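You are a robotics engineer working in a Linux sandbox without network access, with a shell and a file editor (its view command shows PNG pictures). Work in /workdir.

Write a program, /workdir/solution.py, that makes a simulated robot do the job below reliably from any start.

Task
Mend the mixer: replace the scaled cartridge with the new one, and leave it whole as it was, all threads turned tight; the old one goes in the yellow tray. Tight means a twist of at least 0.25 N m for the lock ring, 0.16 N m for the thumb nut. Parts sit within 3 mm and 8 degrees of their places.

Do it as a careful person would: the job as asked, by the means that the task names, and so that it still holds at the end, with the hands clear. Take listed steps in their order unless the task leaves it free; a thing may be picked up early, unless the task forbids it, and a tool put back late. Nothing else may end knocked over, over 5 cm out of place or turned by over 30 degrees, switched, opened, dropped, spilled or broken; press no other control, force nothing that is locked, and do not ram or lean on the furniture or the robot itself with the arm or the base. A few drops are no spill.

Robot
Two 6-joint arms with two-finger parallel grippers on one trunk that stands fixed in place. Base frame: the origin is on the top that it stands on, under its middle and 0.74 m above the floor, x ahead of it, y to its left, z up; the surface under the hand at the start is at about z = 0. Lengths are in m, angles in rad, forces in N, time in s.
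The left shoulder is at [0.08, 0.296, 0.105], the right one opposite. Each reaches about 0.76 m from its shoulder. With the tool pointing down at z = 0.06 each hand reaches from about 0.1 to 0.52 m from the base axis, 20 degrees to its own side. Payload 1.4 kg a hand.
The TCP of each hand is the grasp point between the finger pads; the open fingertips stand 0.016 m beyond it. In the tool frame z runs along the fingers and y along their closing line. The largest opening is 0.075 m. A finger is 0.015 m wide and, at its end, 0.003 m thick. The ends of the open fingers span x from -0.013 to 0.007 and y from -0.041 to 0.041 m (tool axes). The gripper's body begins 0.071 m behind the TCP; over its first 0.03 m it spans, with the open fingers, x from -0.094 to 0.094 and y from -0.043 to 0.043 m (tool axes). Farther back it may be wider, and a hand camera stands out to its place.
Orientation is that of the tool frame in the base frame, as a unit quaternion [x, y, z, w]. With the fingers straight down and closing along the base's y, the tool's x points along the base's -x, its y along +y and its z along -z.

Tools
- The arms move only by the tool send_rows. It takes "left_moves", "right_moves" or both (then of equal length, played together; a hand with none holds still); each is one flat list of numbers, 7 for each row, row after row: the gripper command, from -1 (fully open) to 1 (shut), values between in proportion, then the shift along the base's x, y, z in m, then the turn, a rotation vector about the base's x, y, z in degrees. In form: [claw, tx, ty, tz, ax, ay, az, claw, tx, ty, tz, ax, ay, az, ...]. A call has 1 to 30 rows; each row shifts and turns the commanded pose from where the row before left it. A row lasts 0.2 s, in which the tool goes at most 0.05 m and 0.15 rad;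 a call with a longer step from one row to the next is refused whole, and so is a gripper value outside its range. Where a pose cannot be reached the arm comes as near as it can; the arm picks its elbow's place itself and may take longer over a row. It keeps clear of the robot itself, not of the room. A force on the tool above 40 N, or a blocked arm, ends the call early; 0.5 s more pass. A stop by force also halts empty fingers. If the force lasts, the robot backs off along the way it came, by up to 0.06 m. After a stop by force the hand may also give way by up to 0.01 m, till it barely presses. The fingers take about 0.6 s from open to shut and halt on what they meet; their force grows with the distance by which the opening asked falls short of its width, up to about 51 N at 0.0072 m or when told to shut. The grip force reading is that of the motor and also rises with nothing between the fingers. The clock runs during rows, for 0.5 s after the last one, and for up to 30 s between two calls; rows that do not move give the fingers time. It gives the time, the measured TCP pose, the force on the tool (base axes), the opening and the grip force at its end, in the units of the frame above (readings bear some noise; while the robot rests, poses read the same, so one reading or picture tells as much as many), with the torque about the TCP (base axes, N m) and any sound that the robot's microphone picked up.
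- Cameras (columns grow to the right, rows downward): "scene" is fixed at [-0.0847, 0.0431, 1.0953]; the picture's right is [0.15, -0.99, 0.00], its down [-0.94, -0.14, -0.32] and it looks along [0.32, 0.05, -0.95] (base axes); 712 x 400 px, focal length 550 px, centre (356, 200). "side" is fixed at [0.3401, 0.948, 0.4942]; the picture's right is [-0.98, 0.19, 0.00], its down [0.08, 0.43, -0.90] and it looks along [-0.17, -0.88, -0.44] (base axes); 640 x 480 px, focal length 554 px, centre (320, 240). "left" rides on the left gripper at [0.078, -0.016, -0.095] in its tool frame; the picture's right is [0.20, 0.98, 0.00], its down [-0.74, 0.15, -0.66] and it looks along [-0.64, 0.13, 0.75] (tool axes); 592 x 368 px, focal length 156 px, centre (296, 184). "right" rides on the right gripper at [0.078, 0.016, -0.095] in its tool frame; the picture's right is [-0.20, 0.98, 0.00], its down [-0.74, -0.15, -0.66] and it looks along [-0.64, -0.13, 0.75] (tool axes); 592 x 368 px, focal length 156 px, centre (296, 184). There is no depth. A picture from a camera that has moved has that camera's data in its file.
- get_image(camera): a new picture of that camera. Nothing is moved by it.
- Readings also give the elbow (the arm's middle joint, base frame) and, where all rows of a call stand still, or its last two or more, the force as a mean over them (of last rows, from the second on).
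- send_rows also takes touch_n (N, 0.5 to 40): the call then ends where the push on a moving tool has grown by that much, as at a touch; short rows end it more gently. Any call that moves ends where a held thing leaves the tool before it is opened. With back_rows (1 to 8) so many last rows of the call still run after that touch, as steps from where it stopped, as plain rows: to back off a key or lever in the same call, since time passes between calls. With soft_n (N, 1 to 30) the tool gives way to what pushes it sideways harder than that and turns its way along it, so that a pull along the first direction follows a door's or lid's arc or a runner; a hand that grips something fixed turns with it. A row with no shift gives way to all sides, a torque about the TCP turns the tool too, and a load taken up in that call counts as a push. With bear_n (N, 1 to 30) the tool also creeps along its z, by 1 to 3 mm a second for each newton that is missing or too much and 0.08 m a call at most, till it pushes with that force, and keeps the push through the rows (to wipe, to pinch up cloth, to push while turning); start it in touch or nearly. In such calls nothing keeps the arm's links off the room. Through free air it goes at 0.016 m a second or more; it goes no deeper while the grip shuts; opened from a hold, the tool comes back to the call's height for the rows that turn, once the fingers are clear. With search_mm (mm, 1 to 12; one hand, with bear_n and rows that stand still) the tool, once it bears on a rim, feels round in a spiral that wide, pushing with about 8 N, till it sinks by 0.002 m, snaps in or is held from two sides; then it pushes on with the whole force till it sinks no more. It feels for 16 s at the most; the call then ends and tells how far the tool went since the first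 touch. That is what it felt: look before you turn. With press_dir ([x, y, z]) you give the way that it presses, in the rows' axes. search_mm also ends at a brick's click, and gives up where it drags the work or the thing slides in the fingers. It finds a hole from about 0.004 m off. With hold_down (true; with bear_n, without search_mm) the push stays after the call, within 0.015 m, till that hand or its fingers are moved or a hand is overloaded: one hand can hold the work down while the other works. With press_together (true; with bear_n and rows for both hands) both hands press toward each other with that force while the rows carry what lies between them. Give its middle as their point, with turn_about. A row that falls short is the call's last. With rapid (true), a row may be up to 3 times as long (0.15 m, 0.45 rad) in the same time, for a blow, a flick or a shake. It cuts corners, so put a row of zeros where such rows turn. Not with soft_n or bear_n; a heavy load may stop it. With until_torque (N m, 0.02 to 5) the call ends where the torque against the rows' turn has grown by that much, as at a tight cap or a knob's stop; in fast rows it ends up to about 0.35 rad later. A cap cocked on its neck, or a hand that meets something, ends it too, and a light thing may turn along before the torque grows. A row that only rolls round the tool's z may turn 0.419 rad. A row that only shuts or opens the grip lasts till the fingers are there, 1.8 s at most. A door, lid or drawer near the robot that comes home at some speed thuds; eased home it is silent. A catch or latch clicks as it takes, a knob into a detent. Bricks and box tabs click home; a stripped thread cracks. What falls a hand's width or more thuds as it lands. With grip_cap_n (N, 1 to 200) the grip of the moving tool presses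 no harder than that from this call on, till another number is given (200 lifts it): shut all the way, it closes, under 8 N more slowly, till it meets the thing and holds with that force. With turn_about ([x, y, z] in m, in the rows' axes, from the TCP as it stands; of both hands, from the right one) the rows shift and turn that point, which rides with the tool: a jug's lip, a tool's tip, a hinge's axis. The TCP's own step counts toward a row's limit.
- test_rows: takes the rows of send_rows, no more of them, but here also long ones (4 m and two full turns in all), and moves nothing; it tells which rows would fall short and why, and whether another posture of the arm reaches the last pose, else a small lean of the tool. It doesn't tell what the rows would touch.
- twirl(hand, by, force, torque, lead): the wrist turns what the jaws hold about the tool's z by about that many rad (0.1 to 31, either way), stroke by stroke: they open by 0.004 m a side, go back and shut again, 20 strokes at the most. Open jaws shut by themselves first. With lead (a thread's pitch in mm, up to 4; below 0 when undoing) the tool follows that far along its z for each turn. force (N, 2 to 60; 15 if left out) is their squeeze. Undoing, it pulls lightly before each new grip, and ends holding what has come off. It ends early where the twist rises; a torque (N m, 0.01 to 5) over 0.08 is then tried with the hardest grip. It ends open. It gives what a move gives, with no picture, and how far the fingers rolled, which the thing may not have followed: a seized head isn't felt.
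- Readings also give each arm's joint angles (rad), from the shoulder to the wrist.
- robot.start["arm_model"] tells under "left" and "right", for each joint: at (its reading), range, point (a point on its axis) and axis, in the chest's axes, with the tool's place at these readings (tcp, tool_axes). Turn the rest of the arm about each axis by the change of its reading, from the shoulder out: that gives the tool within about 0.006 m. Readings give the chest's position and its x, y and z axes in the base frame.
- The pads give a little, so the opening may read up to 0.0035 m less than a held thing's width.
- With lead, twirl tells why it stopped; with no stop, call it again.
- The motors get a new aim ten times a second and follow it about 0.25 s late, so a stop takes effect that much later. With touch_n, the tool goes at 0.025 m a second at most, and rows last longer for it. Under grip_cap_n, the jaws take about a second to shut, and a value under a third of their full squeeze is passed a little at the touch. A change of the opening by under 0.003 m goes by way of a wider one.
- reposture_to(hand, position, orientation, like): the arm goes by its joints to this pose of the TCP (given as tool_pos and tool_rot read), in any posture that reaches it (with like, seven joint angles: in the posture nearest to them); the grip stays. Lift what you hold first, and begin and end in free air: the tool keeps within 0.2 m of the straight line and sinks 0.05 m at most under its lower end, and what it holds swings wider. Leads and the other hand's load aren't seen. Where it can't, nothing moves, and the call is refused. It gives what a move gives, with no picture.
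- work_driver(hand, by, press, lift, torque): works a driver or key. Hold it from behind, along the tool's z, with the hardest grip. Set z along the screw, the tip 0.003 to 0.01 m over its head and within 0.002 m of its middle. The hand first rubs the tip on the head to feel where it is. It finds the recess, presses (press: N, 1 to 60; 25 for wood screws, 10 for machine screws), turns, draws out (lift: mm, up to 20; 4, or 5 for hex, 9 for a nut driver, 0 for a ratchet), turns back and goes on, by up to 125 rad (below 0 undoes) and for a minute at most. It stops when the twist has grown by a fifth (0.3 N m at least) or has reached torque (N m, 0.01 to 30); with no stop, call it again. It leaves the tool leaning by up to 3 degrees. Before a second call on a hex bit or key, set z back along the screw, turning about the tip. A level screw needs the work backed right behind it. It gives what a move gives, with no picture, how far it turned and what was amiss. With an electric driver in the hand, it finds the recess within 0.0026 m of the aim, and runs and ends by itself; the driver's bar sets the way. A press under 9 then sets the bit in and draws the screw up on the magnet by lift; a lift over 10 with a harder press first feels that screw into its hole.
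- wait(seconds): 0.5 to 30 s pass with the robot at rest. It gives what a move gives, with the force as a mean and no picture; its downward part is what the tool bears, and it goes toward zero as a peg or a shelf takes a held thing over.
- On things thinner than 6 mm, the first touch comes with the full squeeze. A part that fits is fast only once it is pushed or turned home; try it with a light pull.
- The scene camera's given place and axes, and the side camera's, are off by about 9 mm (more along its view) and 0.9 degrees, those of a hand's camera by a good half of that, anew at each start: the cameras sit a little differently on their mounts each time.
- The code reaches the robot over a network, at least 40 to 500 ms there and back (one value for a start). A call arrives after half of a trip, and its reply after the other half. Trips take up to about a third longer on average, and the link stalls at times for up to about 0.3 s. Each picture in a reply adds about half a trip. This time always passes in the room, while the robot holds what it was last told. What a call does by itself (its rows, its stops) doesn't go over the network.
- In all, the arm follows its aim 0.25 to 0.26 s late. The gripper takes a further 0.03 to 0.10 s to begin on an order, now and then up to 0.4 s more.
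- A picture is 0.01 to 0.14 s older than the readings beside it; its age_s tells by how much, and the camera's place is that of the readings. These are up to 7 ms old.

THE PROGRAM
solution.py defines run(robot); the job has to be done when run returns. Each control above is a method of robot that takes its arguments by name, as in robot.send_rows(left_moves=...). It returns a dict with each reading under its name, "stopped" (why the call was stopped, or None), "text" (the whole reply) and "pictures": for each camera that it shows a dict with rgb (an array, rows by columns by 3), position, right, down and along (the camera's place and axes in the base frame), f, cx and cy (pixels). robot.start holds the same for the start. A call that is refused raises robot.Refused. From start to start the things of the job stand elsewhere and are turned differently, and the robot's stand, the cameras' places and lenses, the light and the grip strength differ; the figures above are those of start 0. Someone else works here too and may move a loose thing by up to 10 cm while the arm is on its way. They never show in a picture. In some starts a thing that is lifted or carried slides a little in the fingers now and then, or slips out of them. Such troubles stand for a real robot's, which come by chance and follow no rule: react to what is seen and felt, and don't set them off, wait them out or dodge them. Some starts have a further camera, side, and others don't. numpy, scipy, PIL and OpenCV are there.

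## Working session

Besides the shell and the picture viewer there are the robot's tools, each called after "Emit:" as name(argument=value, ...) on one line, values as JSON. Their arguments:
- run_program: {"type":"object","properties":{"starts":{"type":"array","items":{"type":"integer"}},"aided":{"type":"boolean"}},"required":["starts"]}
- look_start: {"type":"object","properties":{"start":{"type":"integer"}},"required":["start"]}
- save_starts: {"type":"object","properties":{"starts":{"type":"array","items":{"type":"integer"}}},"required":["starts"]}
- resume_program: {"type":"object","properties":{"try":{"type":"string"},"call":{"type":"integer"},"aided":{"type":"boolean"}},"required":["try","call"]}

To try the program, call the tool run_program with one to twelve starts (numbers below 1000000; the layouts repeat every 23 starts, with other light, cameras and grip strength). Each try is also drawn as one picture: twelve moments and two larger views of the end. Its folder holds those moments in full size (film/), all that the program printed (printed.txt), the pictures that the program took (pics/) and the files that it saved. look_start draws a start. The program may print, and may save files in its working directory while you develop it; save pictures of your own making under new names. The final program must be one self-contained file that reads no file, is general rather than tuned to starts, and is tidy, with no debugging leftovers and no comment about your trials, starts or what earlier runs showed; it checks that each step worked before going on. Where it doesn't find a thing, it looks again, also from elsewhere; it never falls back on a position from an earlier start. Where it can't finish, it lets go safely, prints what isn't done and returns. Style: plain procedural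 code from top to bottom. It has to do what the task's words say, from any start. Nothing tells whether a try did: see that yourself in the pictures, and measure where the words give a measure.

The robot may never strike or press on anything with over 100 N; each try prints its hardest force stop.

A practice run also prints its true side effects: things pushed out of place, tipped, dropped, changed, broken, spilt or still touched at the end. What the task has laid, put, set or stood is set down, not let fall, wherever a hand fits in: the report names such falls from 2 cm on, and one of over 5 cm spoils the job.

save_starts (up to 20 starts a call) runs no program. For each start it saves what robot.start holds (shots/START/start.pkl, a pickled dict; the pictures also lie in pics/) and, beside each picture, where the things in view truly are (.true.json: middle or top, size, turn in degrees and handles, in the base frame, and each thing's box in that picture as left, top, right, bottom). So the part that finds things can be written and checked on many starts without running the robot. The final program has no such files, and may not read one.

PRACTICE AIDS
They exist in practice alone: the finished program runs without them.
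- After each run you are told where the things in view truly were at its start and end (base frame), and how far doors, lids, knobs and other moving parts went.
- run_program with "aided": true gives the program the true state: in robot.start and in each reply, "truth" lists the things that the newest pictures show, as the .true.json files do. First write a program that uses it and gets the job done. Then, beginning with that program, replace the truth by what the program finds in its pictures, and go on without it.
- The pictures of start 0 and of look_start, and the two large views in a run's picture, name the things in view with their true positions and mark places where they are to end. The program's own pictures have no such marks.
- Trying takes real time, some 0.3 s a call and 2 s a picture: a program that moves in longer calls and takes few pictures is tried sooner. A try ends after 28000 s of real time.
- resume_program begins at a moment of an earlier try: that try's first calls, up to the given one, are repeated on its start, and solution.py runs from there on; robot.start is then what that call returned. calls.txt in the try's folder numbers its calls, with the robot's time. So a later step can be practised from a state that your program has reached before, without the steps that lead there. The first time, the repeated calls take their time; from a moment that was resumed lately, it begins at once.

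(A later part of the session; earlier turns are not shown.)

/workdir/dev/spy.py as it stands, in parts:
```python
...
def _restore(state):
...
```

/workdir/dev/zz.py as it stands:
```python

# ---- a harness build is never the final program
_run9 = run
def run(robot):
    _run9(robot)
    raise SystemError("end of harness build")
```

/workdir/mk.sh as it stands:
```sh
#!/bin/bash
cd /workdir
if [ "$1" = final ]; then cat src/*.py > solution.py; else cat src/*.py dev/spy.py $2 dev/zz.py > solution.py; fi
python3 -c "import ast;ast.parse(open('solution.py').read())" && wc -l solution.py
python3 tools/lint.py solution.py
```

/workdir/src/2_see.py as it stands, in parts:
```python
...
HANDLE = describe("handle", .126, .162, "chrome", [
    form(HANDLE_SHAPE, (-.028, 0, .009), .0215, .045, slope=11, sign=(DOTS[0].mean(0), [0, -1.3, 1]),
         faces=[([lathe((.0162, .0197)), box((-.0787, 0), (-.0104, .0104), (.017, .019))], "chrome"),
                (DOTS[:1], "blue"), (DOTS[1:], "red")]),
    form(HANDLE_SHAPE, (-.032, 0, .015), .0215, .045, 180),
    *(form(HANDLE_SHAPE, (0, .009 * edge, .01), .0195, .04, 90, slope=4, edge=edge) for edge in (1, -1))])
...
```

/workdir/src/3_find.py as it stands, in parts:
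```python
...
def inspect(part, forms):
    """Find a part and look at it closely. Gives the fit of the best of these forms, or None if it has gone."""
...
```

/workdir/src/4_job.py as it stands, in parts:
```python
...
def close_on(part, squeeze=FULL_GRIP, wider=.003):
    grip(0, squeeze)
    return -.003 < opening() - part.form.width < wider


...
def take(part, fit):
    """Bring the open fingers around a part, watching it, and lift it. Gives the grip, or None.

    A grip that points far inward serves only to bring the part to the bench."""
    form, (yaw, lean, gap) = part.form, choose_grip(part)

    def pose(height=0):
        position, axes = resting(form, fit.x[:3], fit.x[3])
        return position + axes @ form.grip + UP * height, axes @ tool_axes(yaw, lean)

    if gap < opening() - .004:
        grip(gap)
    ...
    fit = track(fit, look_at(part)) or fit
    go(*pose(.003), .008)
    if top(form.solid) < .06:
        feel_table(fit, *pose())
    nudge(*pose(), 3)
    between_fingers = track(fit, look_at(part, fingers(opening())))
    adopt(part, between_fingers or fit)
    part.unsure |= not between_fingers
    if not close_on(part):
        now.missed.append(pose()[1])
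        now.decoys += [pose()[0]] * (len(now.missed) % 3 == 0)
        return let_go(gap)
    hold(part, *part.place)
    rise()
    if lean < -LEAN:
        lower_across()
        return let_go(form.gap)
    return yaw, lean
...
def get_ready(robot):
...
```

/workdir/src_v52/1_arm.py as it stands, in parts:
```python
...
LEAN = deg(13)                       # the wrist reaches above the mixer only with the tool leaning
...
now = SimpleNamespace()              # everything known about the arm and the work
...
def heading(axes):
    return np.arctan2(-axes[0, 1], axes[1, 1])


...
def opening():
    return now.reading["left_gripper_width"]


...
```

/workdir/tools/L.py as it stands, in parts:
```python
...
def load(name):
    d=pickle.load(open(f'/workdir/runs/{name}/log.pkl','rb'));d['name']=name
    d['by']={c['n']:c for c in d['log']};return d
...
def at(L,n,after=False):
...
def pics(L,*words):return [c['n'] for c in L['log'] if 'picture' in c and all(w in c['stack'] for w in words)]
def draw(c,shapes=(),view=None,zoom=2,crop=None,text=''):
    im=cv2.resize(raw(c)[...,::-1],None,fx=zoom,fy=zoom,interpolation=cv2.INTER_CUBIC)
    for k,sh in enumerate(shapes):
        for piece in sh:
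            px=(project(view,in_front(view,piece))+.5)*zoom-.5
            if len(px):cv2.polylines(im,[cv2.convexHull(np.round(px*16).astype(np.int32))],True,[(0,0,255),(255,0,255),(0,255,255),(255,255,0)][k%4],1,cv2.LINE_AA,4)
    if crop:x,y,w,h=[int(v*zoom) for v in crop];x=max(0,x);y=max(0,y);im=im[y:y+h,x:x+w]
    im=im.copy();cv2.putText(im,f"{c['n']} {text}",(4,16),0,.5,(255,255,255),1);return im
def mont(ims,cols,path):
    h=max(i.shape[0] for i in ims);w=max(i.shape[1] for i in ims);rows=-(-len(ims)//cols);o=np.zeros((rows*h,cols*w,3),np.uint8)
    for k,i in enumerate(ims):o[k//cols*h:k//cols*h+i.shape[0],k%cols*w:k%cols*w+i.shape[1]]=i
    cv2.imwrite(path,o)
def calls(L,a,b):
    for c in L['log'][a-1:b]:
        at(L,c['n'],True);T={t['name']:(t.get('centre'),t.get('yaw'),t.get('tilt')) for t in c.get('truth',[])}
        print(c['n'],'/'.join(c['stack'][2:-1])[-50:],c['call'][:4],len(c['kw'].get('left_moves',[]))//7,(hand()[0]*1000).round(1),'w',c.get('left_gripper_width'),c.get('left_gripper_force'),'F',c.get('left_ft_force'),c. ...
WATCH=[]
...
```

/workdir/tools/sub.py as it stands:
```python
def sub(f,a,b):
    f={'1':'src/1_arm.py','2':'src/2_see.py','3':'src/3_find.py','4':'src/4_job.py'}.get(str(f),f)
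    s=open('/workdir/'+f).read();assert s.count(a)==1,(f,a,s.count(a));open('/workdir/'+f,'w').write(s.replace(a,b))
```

Emit:
run_program(starts=[2110,2111,2112,2113,2119], aided=true)

```text
start 2110: the program crashed; ended at 599 s after 292 calls; force stops 0; side effects: none; picture: runs/053_start2110/film.png
truly, at the start (base frame, m): new cartridge middle [0.244, 0.122, 0.043], turned -11.0 degrees; mixer handle middle [0.308, 0.15, 0.136], turned -90.0 degrees; cover dome middle [0.34, 0.15, 0.109], turned -90.0 degrees; thumb nut middle [0.34, 0.15, 0.154], turned -90.0 degrees; yellow tray top [0.29, -0.178, 0.004], turned -92.0 degrees; scrap tray middle [0.29, -0.178, 0.013], turned -92.0 degrees; leaflet middle [0.631, 0.365, 0.133], turned -86.0 degrees
truly, at the end (base frame, m): new cartridge middle [0.244, 0.122, 0.043], turned -11.0 degrees; mixer handle middle [0.2, 0.367, 0.007], turned -105.0 degrees; cover dome middle [0.34, 0.15, 0.109], turned -90.0 degrees; thumb nut middle [0.111, 0.665, 0.008], turned 52.0 degrees; scaled cartridge middle [0.338, 0.15, 0.113], turned -90.0 degrees; yellow tray top [0.29, -0.178, 0.004], turned -92.0 degrees; scrap tray middle [0.29, -0.178, 0.013], turned -92.0 degrees
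STRANDED 145 [ 21. -36.] 0.168
  grip 153 handle 0 r 0.153 [  0. -37.]
  grip 168 handle 0 r 0.154 [  0. -37.]
  grip 175 handle 0 r 0.153 [  0. -37.]
  grip 196 handle 0 r 0.152 [  0. -37.]
  grip 203 handle 0 r 0.152 [  0. -37.]
  grip 224 handle 0 r 0.152 [  0. -37.]
  grip 231 handle 0 r 0.152 [  0. -37.]
Mishap: the handle is out of reach.
Mishap: the handle is out of reach.
Mishap: the handle is out of reach.
Mishap: the handle is out of reach.
Mishap: the handle is out of reach.
Stopped: harness gives up.
Not done: strand the handle, put on the handle.
Traceback (most recent call last):
  File "solution.py", line 1860, in run
    raise SystemError("end of harness build")
SystemError: end of harness build

start 2111: the program crashed; ended at 2150 s after 1274 calls; force stops 0; side effects: none; picture: runs/053_start2111/film.png
truly, at the start (base frame, m): new cartridge middle [0.229, 0.058, 0.043], turned 152.0 degrees; mixer handle middle [0.308, 0.15, 0.136], turned -90.0 degrees; cover dome middle [0.34, 0.15, 0.109], turned -90.0 degrees; thumb nut middle [0.34, 0.15, 0.154], turned -90.0 degrees; yellow tray top [0.338, -0.129, 0.004], turned -96.0 degrees; scrap tray middle [0.338, -0.129, 0.013], turned -96.0 degrees; leaflet middle [0.608, 0.369, 0.133], turned -106.0 degrees
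truly, at the end (base frame, m): new cartridge middle [0.229, 0.058, 0.043], turned 152.0 degrees; mixer handle middle [0.188, 0.403, 0.007], turned -3.0 degrees; cover dome middle [0.34, 0.15, 0.109], turned -90.0 degrees; thumb nut middle [0.104, 0.654, 0.008], turned 57.0 degrees; scaled cartridge middle [0.338, 0.15, 0.113], turned -90.0 degrees; yellow tray top [0.338, -0.129, 0.004], turned -96.0 degrees; scrap tray middle [0.338, -0.129, 0.013], turned -96.0 degrees
69 [  0. -37.]
  grip 561 handle 0 r 0.167 [  0. -37.]
  grip 568 handle 0 r 0.169 [  0. -37.]
Mishap: the handle cannot be picked up.
  grip 593 handle 0 r 0.169 [  0. -37.]
  grip 611 handle 0 r 0.168 [  0. -37.]
  grip 618 handle 0 r 0.169 [  0. -37.]
  grip 641 handle 0 r 0.167 [  0. -37.]
  grip 648 handle 0 r 0.169 [  0. -37.]
  grip 671 handle 0 r 0.167 [  0. -37.]
  grip 678 handle 0 r 0.168 [  0. -37.]
  grip 701 handle 0 r 0.167 [  0. -37.]
  grip 708 handle 0 r 0.168 [  0. -37.]
  grip 732 handle 0 r 0.166 [  0. -37.]
  grip 739 handle 0 r 0.167 [  0. -37.]
Mishap: the handle cannot be picked up.
  grip 764 handle 0 r 0.166 [  0. -37.]
  grip 782 handle 0 r 0.164 [  0. -37.]
  grip 789 handle 0 r 0.166 [  0. -37.]
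  grip 811 handle 0 r 0.165 [  0. -37.]
  grip 818 handle 0 r 0.167 [  0. -37.]
  grip 841 handle 0 r 0.164 [  0. -37.]
  grip 848 handle 0 r 0.165 [  0. -37.]
  grip 872 handle 0 r 0.164 [  0. -37.]
  grip 879 handle 0 r 0.165 [  0. -37.]
  grip 903 handle 0 r 0.163 [  0. -37.]
  grip 910 handle 0 r 0.164 [  0. -37.]
Mishap: the handle cannot be picked up.
  grip 935 handle 0 r 0.166 [  0. -37.]
  grip 953 handle 0 r 0.165 [  0. -37.]
  grip 960 handle 0 r 0.167 [  0. -37.]
  grip 983 handle 0 r 0.164 [  0. -37.]
  grip 990 handle 0 r 0.165 [  0. -37.]
  grip 1014 handle 0 r 0.164 [  0. -37.]
  grip 1021 handle 0 r 0.164 [  0. -37.]
  grip 1044 handle 0 r 0.162 [  0. -37.]
  grip 1051 handle 0 r 0.164 [  0. -37.]
  grip 1075 handle 0 r 0.162 [  0. -37.]
  grip 1082 handle 0 r 0.163 [  0. -37.]
Mishap: the handle cannot be picked up.
  grip 1108 handle 0 r 0.161 [  0. -37.]
  grip 1126 handle 0 r 0.163 [  0. -37.]
  grip 1133 handle 0 r 0.163 [  0. -37.]
  grip 1158 handle 0 r 0.160 [  0. -37.]
  grip 1165 handle 0 r 0.161 [  0. -37.]
  grip 1189 handle 0 r 0.160 [  0. -37.]
  grip 1196 handle 0 r 0.161 [  0. -37.]
  grip 1220 handle 0 r 0.157 [  0. -37.]
  grip 1227 handle 0 r 0.159 [  0. -37.]
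  grip 1249 handle 0 r 0.157 [  0. -37.]
  grip 1256 handle 0 r 0.159 [  0. -37.]
Mishap: the handle cannot be picked up.
Stopped: harness gives up.
Not done: put on the handle.
Traceback (most recent call last):
  File "solution.py", line 1860, in run
    raise SystemError("end of harness build")
SystemError: end of harness build

start 2112: the program crashed; ended at 1687 s after 1014 calls; force stops 0; side effects: none; picture: runs/053_start2112/film.png
truly, at the start (base frame, m): new cartridge middle [0.188, -0.01, 0.043], turned 117.0 degrees; mixer handle middle [0.308, 0.15, 0.136], turned -90.0 degrees; cover dome middle [0.34, 0.15, 0.109], turned -90.0 degrees; thumb nut middle [0.34, 0.15, 0.154], turned -90.0 degrees; yellow tray top [0.26, -0.167, 0.004], turned -58.0 degrees; scrap tray middle [0.26, -0.167, 0.013], turned -58.0 degrees; leaflet middle [0.607, 0.407, 0.133], turned -79.0 degrees
truly, at the end (base frame, m): new cartridge middle [0.188, -0.01, 0.043], turned 117.0 degrees; mixer handle middle [0.189, 0.36, 0.007], turned -52.0 degrees; cover dome middle [0.34, 0.15, 0.109], turned -90.0 degrees; thumb nut middle [0.087, 0.654, 0.008], turned 50.0 degrees; scaled cartridge middle [0.338, 0.15, 0.113], turned -90.0 degrees; yellow tray top [0.26, -0.167, 0.004], turned -58.0 degrees; scrap tray middle [0.26, -0.167, 0.013], turned -58.0 degrees
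 [  0. -37.]
  grip 300 handle 0 r 0.161 [  0. -37.]
  grip 307 handle 0 r 0.160 [  0. -37.]
Mishap: the handle cannot be picked up.
  grip 332 handle 0 r 0.160 [  0. -37.]
  grip 350 handle 0 r 0.160 [  0. -37.]
  grip 357 handle 0 r 0.160 [  0. -37.]
  grip 381 handle 0 r 0.162 [  0. -37.]
  grip 388 handle 0 r 0.161 [  0. -37.]
  grip 411 handle 0 r 0.160 [  0. -37.]
  grip 418 handle 0 r 0.162 [  0. -37.]
  grip 441 handle 0 r 0.162 [  0. -37.]
  grip 448 handle 0 r 0.162 [  0. -37.]
  grip 472 handle 0 r 0.162 [  0. -37.]
  grip 479 handle 0 r 0.162 [  0. -37.]
Mishap: the handle cannot be picked up.
  grip 505 handle 0 r 0.161 [  0. -37.]
  grip 523 handle 0 r 0.160 [  0. -37.]
  grip 530 handle 0 r 0.161 [  0. -37.]
  grip 553 handle 0 r 0.161 [  0. -37.]
  grip 560 handle 0 r 0.162 [  0. -37.]
  grip 583 handle 0 r 0.161 [  0. -37.]
  grip 590 handle 0 r 0.161 [  0. -37.]
  grip 613 handle 0 r 0.161 [  0. -37.]
  grip 620 handle 0 r 0.162 [  0. -37.]
  grip 644 handle 0 r 0.161 [  0. -37.]
  grip 651 handle 0 r 0.161 [  0. -37.]
Mishap: the handle cannot be picked up.
  grip 677 handle 0 r 0.161 [  0. -21.]
  grip 695 handle 0 r 0.161 [  0. -37.]
  grip 702 handle 0 r 0.161 [  0. -37.]
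  grip 725 handle 0 r 0.161 [  0. -37.]
  grip 732 handle 0 r 0.161 [  0. -37.]
  grip 756 handle 0 r 0.161 [  0. -37.]
  grip 763 handle 0 r 0.160 [  0. -37.]
  grip 787 handle 0 r 0.160 [  0. -37.]
  grip 794 handle 0 r 0.161 [  0. -37.]
  grip 817 handle 0 r 0.161 [  0. -37.]
  grip 824 handle 0 r 0.160 [  0. -37.]
Mishap: the handle cannot be picked up.
  grip 849 handle 0 r 0.160 [  0. -37.]
  grip 867 handle 0 r 0.160 [  0. -37.]
  grip 874 handle 0 r 0.161 [  0. -37.]
  grip 898 handle 0 r 0.160 [  0. -37.]
  grip 905 handle 0 r 0.160 [  0. -37.]
  grip 929 handle 0 r 0.161 [  0. -37.]
  grip 936 handle 0 r 0.160 [  0. -37.]
  grip 960 handle 0 r 0.160 [  0. -37.]
  grip 967 handle 0 r 0.159 [  0. -37.]
  grip 990 handle 0 r 0.159 [  0. -37.]
  grip 997 handle 0 r 0.160 [  0. -37.]
Mishap: the handle cannot be picked up.
Stopped: harness gives up.
Not done: strand the handle, put on the handle.
Traceback (most recent call last):
  File "solution.py", line 1860, in run
    raise SystemError("end of harness build")
SystemError: end of harness build

start 2113: the program crashed; ended at 1251 s after 622 calls; force stops 0; side effects: none; picture: runs/053_start2113/film.png
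truly, at the start (base frame, m): new cartridge middle [0.191, -0.061, 0.043], turned -66.0 degrees; mixer handle middle [0.308, 0.15, 0.136], turned -90.0 degrees; cover dome middle [0.34, 0.15, 0.109], turned -90.0 degrees; thumb nut middle [0.34, 0.15, 0.154], turned -90.0 degrees; yellow tray top [0.356, -0.067, 0.004], turned -129.0 degrees; leaflet middle [0.569, 0.373, 0.133], turned -86.0 degrees; scrap tray middle [0.356, -0.067, 0.013], turned -129.0 degrees
truly, at the end (base frame, m): new cartridge middle [0.191, -0.061, 0.043], turned -66.0 degrees; mixer handle middle [0.126, 0.426, 0.007], turned -64.0 degrees; cover dome middle [0.34, 0.15, 0.109], turned -90.0 degrees; thumb nut middle [0.094, 0.643, 0.008], turned 53.0 degrees; scaled cartridge middle [0.338, 0.15, 0.113], turned -90.0 degrees; yellow tray top [0.356, -0.067, 0.004], turned -129.0 degrees
STRANDED 152 [ 59. -24.] 0.182
  grip 160 handle 0 r 0.162 [  0. -37.]
  grip 175 handle 0 r 0.162 [  0. -37.]
  grip 182 handle 0 r 0.159 [  0. -37.]
  grip 203 handle 0 r 0.162 [  0. -37.]
  grip 210 handle 0 r 0.159 [  0. -37.]
  grip 231 handle 0 r 0.160 [  0. -37.]
  grip 238 handle 0 r 0.158 [  0. -37.]
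  grip 260 handle 0 r 0.159 [  0. -37.]
  grip 267 handle 0 r 0.157 [  0. -37.]
  grip 289 handle 0 r 0.157 [  0. -37.]
  grip 296 handle 0 r 0.156 [  0. -37.]
Mishap: the handle cannot be picked up.
  grip 319 handle 0 r 0.157 [  0. -37.]
  grip 334 handle 0 r 0.157 [  0. -37.]
  grip 341 handle 0 r 0.155 [  0. -37.]
  grip 362 handle 0 r 0.158 [  0. -37.]
  grip 369 handle 0 r 0.155 [  0. -37.]
  grip 392 handle 0 r 0.155 [  0. -37.]
  grip 399 handle 0 r 0.155 [  0. -37.]
  grip 422 handle 0 r 0.153 [  0. -37.]
  grip 429 handle 0 r 0.152 [  0. -37.]
  grip 451 handle 0 r 0.152 [  0. -37.]
  grip 458 handle 0 r 0.152 [  0. -37.]
Mishap: the handle cannot be picked up.
  grip 482 handle 0 r 0.152 [  0. -37.]
  grip 497 handle 0 r 0.153 [  0. -37.]
  grip 504 handle 0 r 0.152 [  0. -37.]
  grip 526 handle 0 r 0.152 [  0. -37.]
  grip 533 handle 0 r 0.151 [  0. -37.]
  grip 556 handle 0 r 0.152 [  0. -37.]
  grip 563 handle 0 r 0.151 [  0. -37.]
Mishap: the handle is out of reach.
Mishap: the handle is out of reach.
  grip 603 handle 0 r 0.152 [  0. -37.]
Mishap: the handle is out of reach.
Stopped: harness gives up.
Not done: strand the handle, put on the handle.
Traceback (most recent call last):
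  File "solution.py", line 1860, in run
    raise SystemError("end of harness build")
SystemError: end of harness build

start 2119: the program crashed; ended at 1624 s after 1001 calls; force stops 0; side effects: none; picture: runs/053_start2119/film.png
truly, at the start (base frame, m): new cartridge middle [0.159, 0.041, 0.043], turned 97.0 degrees; mixer handle middle [0.258, 0.15, 0.136], turned -90.0 degrees; cover dome middle [0.29, 0.15, 0.109], turned -90.0 degrees; thumb nut middle [0.29, 0.15, 0.154], turned -90.0 degrees; yellow tray top [0.172, -0.124, 0.004], turned -125.0 degrees; leaflet middle [0.463, 0.473, 0.133], turned -89.0 degrees; scrap tray middle [0.172, -0.124, 0.013], turned -125.0 degrees
truly, at the end (base frame, m): new cartridge middle [0.159, 0.041, 0.043], turned 97.0 degrees; mixer handle middle [0.215, 0.372, 0.007], turned -32.0 degrees; cover dome middle [0.29, 0.15, 0.109], turned -90.0 degrees; thumb nut middle [0.102, 0.667, 0.008], turned 59.0 degrees; scaled cartridge middle [0.288, 0.15, 0.113], turned -90.0 degrees; yellow tray top [0.172, -0.124, 0.004], turned -125.0 degrees; leaflet middle [0.463, 0.473, 0.133], turned -89.0 degrees; scrap tray middle [0.172, -0.124, 0.013], turned -125.0 degrees
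 [  0. -37.]
  grip 295 handle 0 r 0.169 [  0. -37.]
  grip 302 handle 0 r 0.172 [  0. -37.]
Mishap: the handle cannot be picked up.
  grip 327 handle 0 r 0.170 [  0. -37.]
  grip 345 handle 0 r 0.171 [  0. -37.]
  grip 352 handle 0 r 0.172 [  0. -37.]
  grip 375 handle 0 r 0.172 [  0. -37.]
  grip 382 handle 0 r 0.173 [  0. -37.]
  grip 406 handle 0 r 0.172 [  0. -37.]
  grip 413 handle 0 r 0.173 [  0. -37.]
  grip 436 handle 0 r 0.173 [  0. -37.]
  grip 443 handle 0 r 0.173 [  0. -37.]
  grip 466 handle 0 r 0.173 [  0. -37.]
  grip 473 handle 0 r 0.173 [  0. -37.]
Mishap: the handle cannot be picked up.
  grip 498 handle 0 r 0.172 [  0. -37.]
  grip 516 handle 0 r 0.172 [  0. -37.]
  grip 523 handle 0 r 0.173 [  0. -37.]
  grip 546 handle 0 r 0.173 [  0. -37.]
  grip 553 handle 0 r 0.173 [  0. -37.]
  grip 576 handle 0 r 0.172 [  0. -37.]
  grip 583 handle 0 r 0.173 [  0. -37.]
  grip 606 handle 0 r 0.172 [  0. -37.]
  grip 613 handle 0 r 0.172 [  0. -37.]
  grip 636 handle 0 r 0.172 [  0. -37.]
  grip 643 handle 0 r 0.173 [  0. -37.]
Mishap: the handle cannot be picked up.
  grip 668 handle 0 r 0.171 [  0. -37.]
  grip 686 handle 0 r 0.171 [  0. -37.]
  grip 693 handle 0 r 0.173 [  0. -37.]
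  grip 716 handle 0 r 0.172 [  0. -37.]
  grip 723 handle 0 r 0.173 [  0. -37.]
  grip 746 handle 0 r 0.172 [  0. -37.]
  grip 753 handle 0 r 0.173 [  0. -37.]
  grip 776 handle 0 r 0.170 [  0. -37.]
  grip 783 handle 0 r 0.173 [  0. -37.]
  grip 806 handle 0 r 0.169 [  0. -37.]
  grip 813 handle 0 r 0.172 [  0. -37.]
Mishap: the handle cannot be picked up.
  grip 838 handle 0 r 0.170 [  0. -37.]
  grip 856 handle 0 r 0.170 [  0. -37.]
  grip 863 handle 0 r 0.173 [  0. -37.]
  grip 886 handle 0 r 0.169 [  0. -37.]
  grip 893 handle 0 r 0.173 [  0. -37.]
  grip 916 handle 0 r 0.172 [  0. -37.]
  grip 923 handle 0 r 0.172 [  0. -37.]
  grip 947 handle 0 r 0.172 [  0. -37.]
  grip 954 handle 0 r 0.173 [  0. -37.]
  grip 977 handle 0 r 0.172 [  0. -37.]
  grip 984 handle 0 r 0.173 [  0. -37.]
Mishap: the handle cannot be picked up.
Stopped: harness gives up.
Not done: strand the handle, put on the handle.
Traceback (most recent call last):
  File "solution.py", line 1860, in run
    raise SystemError("end of harness build")
SystemError: end of harness build
```

```bash
cd /workdir; cp final_v52.py solution.py; sed -n '/^ 1[5-9][0-9]/p' runs/053_start2119/trace.txt | cut -c1-260 | head -40; cat > /tmp/t4.py <<'E'
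exec(open('tools/L.py').read())
for name in ('053_start2119','053_start2113'):
    L=load(name)
    ns=[c['n'] for c in L['log'] if 'take' in c['stack'] and c['n']>150]
    WATCH[:]=['mixer handle']
    calls(L,ns[0],ns[0]+14)
    ims=[]
    for n in [n for n in pics(L,'take') if n>150][:2]:
        at(L,n);ims.append(draw(L['by'][n],zoom=1))
    mont(ims,2,f'v/{name}.png')
cv2.imwrite('v/a.png',np.vstack([cv2.imread('v/053_start2119.png'),cv2.imread('v/053_start2113.png')]))
E
python3 /tmp/t4.py | cut -c1-230; head -12 runs/053_start2111/printed.txt
```

```text
 150  stand_up handle t=277
 154   search none handle [0.21, 0.376, 0.007] yaw -23.0 tilt 11 age 0
 154   search PLATE none
 157   search none handle [0.21, 0.376, 0.007] yaw -23.0 tilt 11 age 0
 157   search PLATE none
 160   recognise 1 [0.96, 0.93, 0.66, 0.67] handle/0 n=0 share 0.00 score 0.96 x [217.4,406.3,0.0] size 0.000 true-est [4.1,0.4,0.2] yaw -3 tilt 11 age 0
 160   recognise 1 [0.96, 0.93, 0.67, 0.67] handle/0 n=0 share 0.00 score 0.96 x [218.4,407.3,0.0] size 0.000 true-est [3.0,-0.5,0.2] yaw -3 tilt 11 age 0
 160   recognise 1 [0.97, 0.93, 0.66, 0.67] handle/0 n=0 share 0.00 score 0.97 x [217.4,406.3,0.0] size 0.000 true-est [4.1,0.4,0.2] yaw -3 tilt 11 age 0
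 160   search handle/0 n=0 share 0.00 score 0.97 x [217.4,406.3,0.0] size 0.000 true-est [4.1,0.4,0.2] yaw -3 tilt 11 age 0
 160   choose_grip [0.0, -37.0, 0.034499999999999996] roll 36
 167   recognise 3 [0.98, 0.92, 0.65, 0.67] handle/0 n=0 share 0.00 score 0.98 x [220.2,407.6,0.0] size 0.000 true-est [-1.0,-0.7,0.2] yaw -3 tilt 11 age 0
 167   track handle/0 n=87 share 0.63 score 0.00 x [221.3,407.4,-0.7] size -0.002 true-est [-1.5,-0.7,1.0] yaw -0 tilt 11 age 0
 167   track handle/0 n=125 share 0.92 score 0.00 x [220.0,405.1,1.3] size 0.000 true-est [-0.5,-3.2,-1.1] yaw -0 tilt 11 age 0
 167   track handle/0 n=83 share 0.63 score 0.00 x [221.4,407.0,0.3] size -0.000 true-est [-1.2,-1.0,-0.1] yaw -0 tilt 11 age 0
 167   inspect handle/0 n=83 share 0.63 score 0.00 x [221.4,407.0,0.3] size -0.000 true-est [-1.2,-1.0,-0.1] yaw -0 tilt 11 age 0
 167  fetch handle t=305
 172   search none handle [0.21, 0.376, 0.007] yaw -23.0 tilt 11 age 0
 172   search PLATE none
 175   search none handle [0.21, 0.376, 0.007] yaw -23.0 tilt 11 age 0
 175   search PLATE none
 178   search handle/0 n=0 share 0.00 score 0.97 x [217.4,406.3,0.0] size 0.000 true-est [4.1,0.2,0.2] yaw -3 tilt 11 age 0
 178   choose_grip [0.0, -37.0, 0.034499999999999996] roll 36
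 185   recognise 3 [0.97] handle/0 n=0 share 0.00 score 0.97 x [219.9,407.6,0.0] size 0.000 true-est [-1.2,-1.0,0.2] yaw -3 tilt 11 age 0
 185   track handle/0 n=100 share 0.68 score 0.00 x [220.1,405.6,1.8] size 0.005 true-est [-0.7,-2.8,-1.6] yaw -1 tilt 11 age 0
 185   track handle/0 n=123 share 0.87 score 0.00 x [219.9,405.1,1.9] size 0.003 true-est [-0.6,-3.3,-1.7] yaw -0 tilt 11 age 0
 185   track handle/0 n=91 share 0.66 score 0.00 x [220.9,406.5,1.0] size 0.000 true-est [-1.3,-1.7,-0.7] yaw 0 tilt 11 age 0
 185   inspect handle/0 n=91 share 0.66 score 0.00 x [220.9,406.5,1.0] size 0.000 true-est [-1.3,-1.7,-0.7] yaw 0 tilt 11 age 0
 185   take handle t=336
 185    choose_grip [0.0, -37.0, 0.045] roll 33
 187    track handle/0 n=151 share 0.90 score 0.00 x [220.3,403.2,1.2] size -0.001 true-est [4.2,-1.8,-0.9] yaw 1 tilt 11 age 0
 190    press_down True z 5.4 F [-1.6, 1.6, 9.0] 
 191    feel_table z 2.7 lowest 4.5 handle/0 n=151 share 0.90 score 0.00 x [220.2,402.8,2.7] size -0.010 true-est [4.7,-1.6,-2.5] yaw 1 tilt 11 age 0
 193    track handle/0 n=136 share 0.70 score 0.00 x [220.3,402.6,2.0] size -0.015 true-est [4.8,-1.2,-1.8] yaw 1 tilt 11 age 0
 194    close_on False w 0.0312 f 53 hand [209.4,377.7,8.9]
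 197    let_go handle [0.211, 0.375, 0.007] yaw -24.0 tilt 11 age 0
186 st/persist/persist/strand/fetch/take/swivel/follow send 24 [209.8 380.2  35.3] w 0.0452 0.1 F [0.1, 0.8, 2.7] [-0.07, 0.01, -0.03]  [] ([0.21, 0.376, 0.007], -23.0, 11)
187 ist/persist/persist/strand/fetch/take/look_at/look get_ 0 [209.8 380.2  35.3] w None None F None None  [] ([0.21, 0.376, 0.007], -23.0, 11)
188 ersist/persist/persist/strand/fetch/take/go/follow send 5 [207.9 378.5  11.6] w 0.0452 0.1 F [-1.3, 1.2, 2.9] [-0.05, 0.06, 0.1]  [] ([0.21, 0.376, 0.007], -23.0, 11)
189 /strand/fetch/take/feel_table/press_down/go/follow send 3 [208.  377.5   5.9] w 0.0452 0.0 F [-0.3, 1.4, 3.1] [-0.09, 0.01, -0.04]  [] ([0.21, 0.376, 0.007], -23.0, 11)
190 /strand/fetch/take/feel_table/press_down/go/follow send 3 [208.4 377.    5.4] w 0.0452 0.1 F [-1.6, 1.6, 9.0] [0.18, 0.04, -0.11]  [] ([0.21, 0.376, 0.007], -23.0, 11)
191 /persist/strand/fetch/take/feel_table/relax/settle repo 0 [208.3 377.3   5.8] w 0.0452 0.0 F [1.0, 0.9, 0.8] [0.11, -0.02, -0.04]  [] ([0.21, 0.376, 0.007], -23.0, 11)
192 ist/persist/persist/strand/fetch/take/nudge/settle repo 0 [208.7 377.1   7.9] w 0.0452 0.1 F [-2.1, 0.9, -3.1] [0.05, -0.06, -0.06]  [] ([0.21, 0.376, 0.007], -23.0, 11)
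193 ist/persist/persist/strand/fetch/take/look_at/look get_ 0 [208.7 377.1   7.9] w None None F None None  [] ([0.21, 0.376, 0.007], -23.0, 11)
194 ist/persist/strand/fetch/take/close_on/grip/follow send 2 [209.4 377.7   8.9] w 0.0312 52.9 F [-1.4, 0.8, -0.3] [-0.02, -0.06, -0.02]  [] ([0.211, 0.375, 0.007], -24.0, 11)
195 sist/persist/strand/fetch/take/let_go/relax/settle repo 0 [209.3 377.9   8.8] w 0.0312 53.0 F [0.4, 0.3, 0.9] [-0.07, 0.05, 0.04]  [] ([0.211, 0.375, 0.007], -24.0, 11)
196 rsist/persist/strand/fetch/take/let_go/grip/follow send 2 [209.2 378.1   8.7] w 0.0448 0.1 F [0.2, 0.0, 0.4] [-0.01, 0.02, -0.03]  [] ([0.211, 0.375, 0.007], -24.0, 11)
197 st/persist/strand/fetch/take/let_go/rise/go/follow send 17 [207.  376.1 190.2] w 0.0448 0.1 F [3.1, -0.9, -3.8] [0.1, 0.05, 0.06]  [] ([0.211, 0.375, 0.007], -24.0, 11)
198 t/persist/persist/strand/fetch/inspect/grip/follow send 2 [207.1 376.1 190.6] w 0.0448 0.0 F [2.0, -1.8, -3.9] [0.04, 0.04, 0.07]  [] ([0.211, 0.375, 0.007], -24.0, 11)
199 st/persist/strand/fetch/inspect/find/travel/follow send 7 [271.3 433.5 190.9] w 0.0448 0.1 F [-4.2, -2.1, -5.4] [-0.12, 0.01, 0.06]  [] ([0.211, 0.375, 0.007], -24.0, 11)
200 sist/strand/fetch/inspect/find/travel/nudge/settle repo 0 [270.8 436.  191.4] w 0.0448 0.0 F [-0.2, -0.9, 4.6] [-0.12, 0.04, 0.02]  [] ([0.211, 0.375, 0.007], -24.0, 11)
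183 st/persist/persist/strand/fetch/take/swivel/follow send 20 [132.9 440.9  38.3] w 0.045 0.0 F [0.5, -0.5, 1.9] [-0.03, 0.1, -0.05]  [] ([0.126, 0.435, 0.007], -54.0, 11)
184 ist/persist/persist/strand/fetch/take/look_at/look get_ 0 [132.9 440.9  38.3] w None None F None None  [] ([0.126, 0.435, 0.007], -54.0, 11)
185 ersist/persist/persist/strand/fetch/take/go/follow send 4 [132.3 441.1  16.4] w 0.045 0.2 F [0.7, 0.4, 2.8] [-0.03, 0.07, -0.02]  [] ([0.126, 0.435, 0.007], -54.0, 11)
186 /strand/fetch/take/feel_table/press_down/go/follow send 3 [132.5 440.3  10.9] w 0.045 0.0 F [0.5, 0.2, 3.4] [-0.04, 0.06, -0.06]  [] ([0.126, 0.435, 0.007], -54.0, 11)
187 /strand/fetch/take/feel_table/press_down/go/follow send 3 [132.3 440.3   8.1] w 0.045 0.1 F [2.1, 0.0, 5.7] [0.13, 0.04, 0.02]  [] ([0.126, 0.435, 0.007], -54.0, 11)
188 /strand/fetch/take/feel_table/press_down/go/follow send 3 [131.8 440.7   8.3] w 0.0447 0.1 F [2.8, 0.7, 8.1] [0.09, 0.04, -0.02]  [] ([0.126, 0.435, 0.007], -54.0, 11)
189 /persist/strand/fetch/take/feel_table/relax/settle repo 0 [132.2 440.5   8.4] w 0.0447 0.1 F [1.2, -1.1, 1.0] [0.19, -0.03, -0.14]  [] ([0.126, 0.435, 0.007], -54.0, 11)
190 ist/persist/persist/strand/fetch/take/nudge/settle repo 0 [134.5 443.   10.6] w 0.045 0.0 F [0.4, -1.5, -2.2] [0.13, -0.03, 0.04]  [] ([0.126, 0.435, 0.007], -54.0, 11)
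191 ist/persist/persist/strand/fetch/take/nudge/settle repo 0 [133.7 442.6  11.3] w 0.045 0.0 F [3.4, 2.4, -0.4] [0.04, -0.06, 0.03]  [] ([0.126, 0.435, 0.007], -54.0, 11)
192 ist/persist/persist/strand/fetch/take/look_at/look get_ 0 [133.7 442.6  11.3] w None None F None None  [] ([0.126, 0.435, 0.007], -54.0, 11)
193 ist/persist/strand/fetch/take/close_on/grip/follow send 2 [133.1 441.9  11.5] w 0.0315 50.9 F [3.0, 1.1, -0.2] [0.02, -0.07, 0.03]  [] ([0.126, 0.434, 0.007], -55.0, 11)
194 sist/persist/strand/fetch/take/let_go/relax/settle repo 0 [133.3 441.8  11.4] w 0.0315 51.2 F [0.1, -0.9, -0.1] [-0.01, -0.01, 0.02]  [] ([0.126, 0.434, 0.007], -55.0, 11)
195 rsist/persist/strand/fetch/take/let_go/grip/follow send 2 [133.4 441.8  11.4] w 0.045 0.0 F [0.2, -0.1, 0.6] [0.01, -0.01, -0.02]  [] ([0.126, 0.434, 0.007], -55.0, 11)
196 st/persist/strand/fetch/take/let_go/rise/go/follow send 16 [132.7 441.6 190.2] w 0.045 0.1 F [-2.3, 1.0, -4.3] [0.0, -0.11, -0.07]  [] ([0.126, 0.434, 0.007], -55.0, 11)
197 t/persist/persist/strand/fetch/inspect/grip/follow send 2 [132.6 441.8 190.4] w 0.045 0.1 F [-2.2, 1.7, -4.3] [0.02, -0.09, -0.05]  [] ([0.126, 0.434, 0.007], -55.0, 11)
STRANDED 152 [28. -6.] 0.188
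  grip 160 handle 0 r 0.174 [  0. -29.]
  grip 175 handle 0 r 0.175 [  0. -29.]
  grip 182 handle 0 r 0.175 [  0. -21.]
  grip 203 handle 0 r 0.176 [  0. -37.]
  grip 210 handle 0 r 0.175 [  0. -37.]
  grip 230 handle 0 r 0.176 [  0. -21.]
  grip 237 handle 0 r 0.175 [  0. -37.]
  grip 257 handle 0 r 0.175 [  0. -37.]
  grip 264 handle 0 r 0.176 [  0. -37.]
  grip 284 handle 0 r 0.175 [  0. -21.]
  grip 291 handle 0 r 0.175 [  0. -21.]
```

View /workdir/v/a.png

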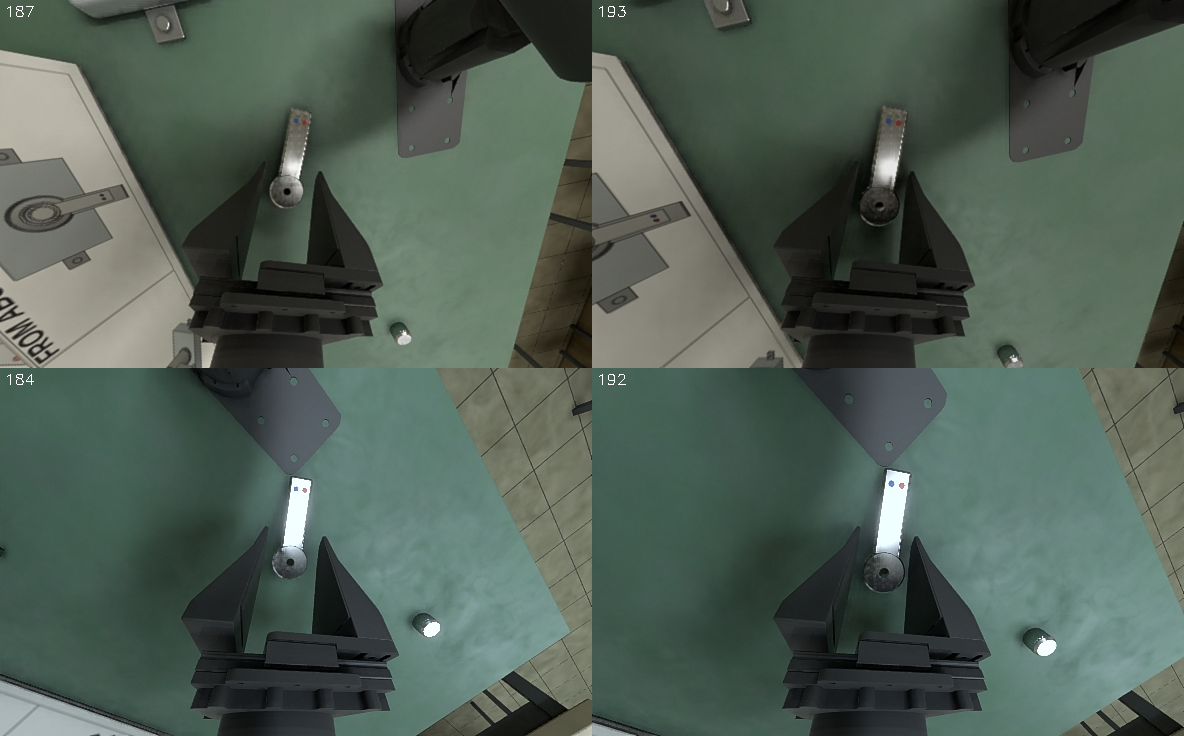

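```bash
cd /workdir; grep -h "close_on\|choose_grip\|let_go" runs/053_start2111/trace.txt | sed -n '/^ \(1[89]\|[23][0-9]\)[0-9]/p' | cut -c1-120 | head -30; cat > /tmp/e2.py <<'E'
exec(open('tools/sub.py').read())
sub(4,'''    A grip that points far inward serves only to bring the part to the bench."""''','''    A grip that points far inward may catch a wider end of the part; it only serves to bring it to the bench."""''')
sub(4,'''    if not close_on(part):
        now.missed''','''    if not close_on(part, wider=.012 if lean < -LEAN else .003):
        now.missed''')
E
python3 /tmp/e2.py; grep -n "_restore" dev/*.py | head; sed -n '/^_run/,$p' dev/spy.py | head -40; grep -n "^def run" -A22 dev/spy.py
```

```text
 182    choose_grip [0.0, -21.0, 0.045] roll -7
 193    close_on False w 0.0299 f 52 hand [210.2,382.8,8.2]
 196    let_go handle [0.218, 0.388, 0.007] yaw -68.0 tilt 11 age 0
 203   choose_grip [0.0, -37.0, 0.045] roll -7
 210    choose_grip [0.0, -37.0, 0.045] roll -7
 220    close_on False w 0.0306 f 52 hand [212.7,382.6,9.2]
 223    let_go handle [0.219, 0.388, 0.007] yaw -69.0 tilt 11 age 0
 230   choose_grip [0.0, -21.0, 0.045] roll -7
 237    choose_grip [0.0, -37.0, 0.045] roll -7
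 247    close_on False w 0.0310 f 52 hand [212.1,382.9,10.0]
 250    let_go handle [0.219, 0.388, 0.007] yaw -69.0 tilt 11 age 0
 257   choose_grip [0.0, -37.0, 0.045] roll -7
 264    choose_grip [0.0, -37.0, 0.045] roll -7
 274    close_on False w 0.0311 f 52 hand [212.2,381.4,10.1]
 277    let_go handle [0.219, 0.387, 0.007] yaw -69.0 tilt 11 age 0
 284   choose_grip [0.0, -21.0, 0.034499999999999996] roll -7
 291    choose_grip [0.0, -21.0, 0.034499999999999996] roll -8
 303    close_on False w 0.0299 f 52 hand [212.7,381.6,7.8]
 306    let_go handle [0.219, 0.386, 0.007] yaw -70.0 tilt 11 age 0
 308   let_go handle [0.219, 0.386, 0.007] yaw -70.0 tilt 11 age 0
 315    choose_grip [0.0, -21.0, 0.045] roll -7
 330   choose_grip [0.0, -21.0, 0.045] roll -6
 337    choose_grip [0.0, -21.0, 0.045] roll -8
 347    close_on False w 0.0304 f 52 hand [213.7,380.9,8.5]
 350    let_go handle [0.22, 0.386, 0.007] yaw -71.0 tilt 11 age 0
 357   choose_grip [0.0, -21.0, 0.045] roll -7
 364    choose_grip [0.0, -21.0, 0.045] roll -8
 374    close_on True w 0.0215 f 52 hand [208.2,376.8,7.5]
 385    let_go handle [0.089, 0.553, 0.007] yaw -72.0 tilt 11 age 0
 389   choose_grip [0.0, 13.0, 0.045] roll -58
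dev/r1.py:8:    _restore([c for c in L["log"] if c["n"] == 852][0]["before"])
dev/spy.py:19:def _restore(state):
_run = run
def run(robot):
    spy = _Spy(robot)
    if "thumb nut" in _T: _T["_m"] = at_height(_T["thumb nut"]["centre"], 0).round(2)
    t0 = _time.time()
    try: _run(spy)
    except Exception: print(traceback.format_exc()[-900:])
    finally:
        _say("end t=%.0f real %.0f cpu %.0f est %s" % (now.reading["t"], _time.time() - t0, _time.process_time(), _mm(now.estimate[:LASTING])))
        pickle.dump(dict(start={k: v for k, v in robot.start.items() if k != "pictures"}, log=_LOG, end=_state()), open("log.pkl", "wb"))
150:def run(robot):
151-    spy = _Spy(robot)
152-    if "thumb nut" in _T: _T["_m"] = at_height(_T["thumb nut"]["centre"], 0).round(2)
153-    t0 = _time.time()
154-    try: _run(spy)
155-    except Exception: print(traceback.format_exc()[-900:])
156-    finally:
157-        _say("end t=%.0f real %.0f cpu %.0f est %s" % (now.reading["t"], _time.time() - t0, _time.process_time(), _mm(now.estimate[:LASTING])))
158-        pickle.dump(dict(start={k: v for k, v in robot.start.items() if k != "pictures"}, log=_LOG, end=_state()), open("log.pkl", "wb"))
```

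```bash
cd /workdir; cat dev/r1.py; cat > dev/r2.py <<'E'

# ---- experiment: resume in front of a take near the foot
def _run(robot):
    import base64
    get_ready(robot)
    _restore(pickle.loads(base64.b64decode(_STATE)))
    position, axes = HANDLE.place
    fit = SimpleNamespace(form=HANDLE.form, x=np.r_[position[:2], 0, heading(axes), 0], covariance=np.diag([.002, .002, .002, .03, .01]) ** 2, count=0, share=0, score=0)
    print("take", take(HANDLE, fit), now.robot.n)
    fit = inspect(HANDLE, HANDLE.forms[:1])
    print("take", take(HANDLE, fit), now.robot.n, opening())
    raise SystemExit("enough")
E
python3 - <<'E'
import pickle,base64
L=pickle.load(open('/workdir/runs/053_start2119/log.pkl','rb'))
s=[c for c in L['log'] if c['n']==186][0]['before']
open('/workdir/dev/r2.py','a').write('_STATE = %r\n'%base64.b64encode(pickle.dumps(s)))
E
./mk.sh dev dev/r2.py
```

```text
# ---- experiment: resume
def _run(robot):
    L = pickle.load(open("/workdir/runs/035_start17/log.pkl", "rb"))
    get_ready.__globals__["now"].robot = robot
    for part in PARTS: part.unsure = False
    _restore([c for c in L["log"] if c["n"] == 852][0]["before"])
    now.heard = ""
    note_reading(robot.start); relax()
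    _T["_last"] = HANDLE
    stand_up(HANDLE)
    print(_true(HANDLE))
    persist(put_on, HANDLE)
1843 solution.py
undefined: [] unused: []
call unused locals {'cam'}
```

Emit:
resume_program(try="053_start2119", call=185, aided=true)

```text
start 2119: the program crashed; ended at 404 s after 41 calls; force stops 0; side effects: mt lever is still touched; picture: runs/054_start2119/film.png
truly, at the start (base frame, m): new cartridge middle [0.159, 0.041, 0.043], turned 97.0 degrees; mixer handle middle [0.258, 0.15, 0.136], turned -90.0 degrees; cover dome middle [0.29, 0.15, 0.109], turned -90.0 degrees; thumb nut middle [0.29, 0.15, 0.154], turned -90.0 degrees; yellow tray top [0.172, -0.124, 0.004], turned -125.0 degrees; leaflet middle [0.463, 0.473, 0.133], turned -89.0 degrees; scrap tray middle [0.172, -0.124, 0.013], turned -125.0 degrees
truly, at the end (base frame, m): new cartridge middle [0.159, 0.041, 0.043], turned 97.0 degrees; mixer handle middle [0.099, 0.543, 0.184], turned -84.0 degrees; cover dome middle [0.29, 0.15, 0.109], turned -90.0 degrees; thumb nut middle [0.102, 0.667, 0.008], turned 59.0 degrees; scaled cartridge middle [0.288, 0.15, 0.113], turned -90.0 degrees; yellow tray top [0.172, -0.124, 0.004], turned -125.0 degrees; leaflet middle [0.463, 0.473, 0.133], turned -89.0 degrees; scrap tray middle [0.172, -0.124, 0.013], turned -125.0 degrees
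take None 19
take (np.float64(0.0), np.float64(0.22689280275926285)) 41 0.0213
enough
```

```bash
cd /workdir; ./mk.sh final; cp solution.py final_v55.py; cp -r src src_v55; diff final_v52.py solution.py; awk 'length>120' solution.py | wc -l; cut -c1-150 runs/054_start2119/trace.txt | grep "close_on\|let_go\|press_down\|!!"
```

```text
1666 solution.py
undefined: [] unused: []
1111c1111,1112
<     On the plate, the most cramped grips have to wait until the mixer is bare."""
---
>     On the plate, the most cramped grips have to wait until the mixer is bare. Near the arm's foot,
>     the fingers may point far inward."""
1114a1116
>     leans = LEANS + [0] + [-lean for lean in (LEANS if apart(point, now.foot) < .2 else [LEAN])]
1117c1119
<         for yaw, lean in product(deg([0, 180] if form.oblong else np.arange(-180, 180, 10)), LEANS + [0, -LEAN]):
---
>         for yaw, lean in product(deg([0, 180] if form.oblong else np.arange(-180, 180, 10)), leans):
1134a1137
> ACROSS = deg(-72)                    # from the line to the arm: the heading at which the wrist can swing farthest
1188a1192,1204
> def lower_across():
>     """Lower the held part onto the bench, at a heading that suits any lean of the hand. Gives that heading."""
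>     part = now.held.part
>     spot = free_spot(np.outer(np.linspace(-.08, .13, 12), spin(ACROSS)[:, 0]), BENCH)
>     yaw = azimuth_of(spot) + ACROSS
>     axes = spin(yaw - now.held.turn)
>     p, r = holding(at_height(spot - axes @ part.form.grip, 0), axes)
>     travel(p + UP * .014, r)
>     press_down(p, r)
>     now.held, part.place = None, held_pose()
>     return yaw
> 
> 
1200c1216,1218
<     """Bring the open fingers around a part, watching it, and lift it. Gives the grip, or None."""
---
>     """Bring the open fingers around a part, watching it, and lift it. Gives the grip, or None.
> 
>     A grip that points far inward may catch a wider end of the part; it only serves to bring it to the bench."""
1218c1236
<     if not close_on(part):
---
>     if not close_on(part, wider=.012 if lean < -LEAN else .003):
1223a1242,1244
>     if lean < -LEAN:
>         lower_across()
>         return let_go(form.gap)
1241d1261
< ACROSS = deg(-72)                    # from the line to the arm: the heading at which the wrist can swing farthest
1247,1255c1267,1269
<     form = part.form
<     spot = free_spot(np.outer(np.linspace(-.08, .13, 12), spin(ACROSS)[:, 0]), BENCH)
<     yaw = azimuth_of(spot) + ACROSS
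<     first, last = (tool_axes(yaw, lean) for lean in (SWING if abs(now.held.turn) < 1 else SWING[::-1]))
<     axes = spin(yaw - now.held.turn)
<     p, r = holding(at_height(spot - axes @ form.grip, 0), axes)
<     travel(p + UP * .014, r)
<     press_down(p, r)
<     now.held, part.place = None, held_pose()
---
>     form, leans = part.form, SWING if abs(now.held.turn) < 1 else SWING[::-1]
>     yaw = lower_across()
>     first, last = (tool_axes(yaw, lean) for lean in leans)
0
   1   !! ['take', 'swivel', 'follow', 'send'] None ['left hand out of reach, approached as far as the arm can: row 2 (row 2: joint 4, 6 at its end (1
   4   press_down True z 15.5 F [0.4, 0.8, 3.0] 
   9   close_on True w 0.0216 f 54 hand [214.8,373.6,19.9]
  16   press_down True z 14.2 F [4.9, 1.4, 7.4] HELD true-est [5.2,-0.9,-14.6] yaw -2 tilt 1 age 0
  19   let_go 
  35   press_down True z 7.5 F [-0.3, 0.9, 7.2] 
  40   close_on True w 0.0213 f 53 hand [100.4,543.3,10.0]
```

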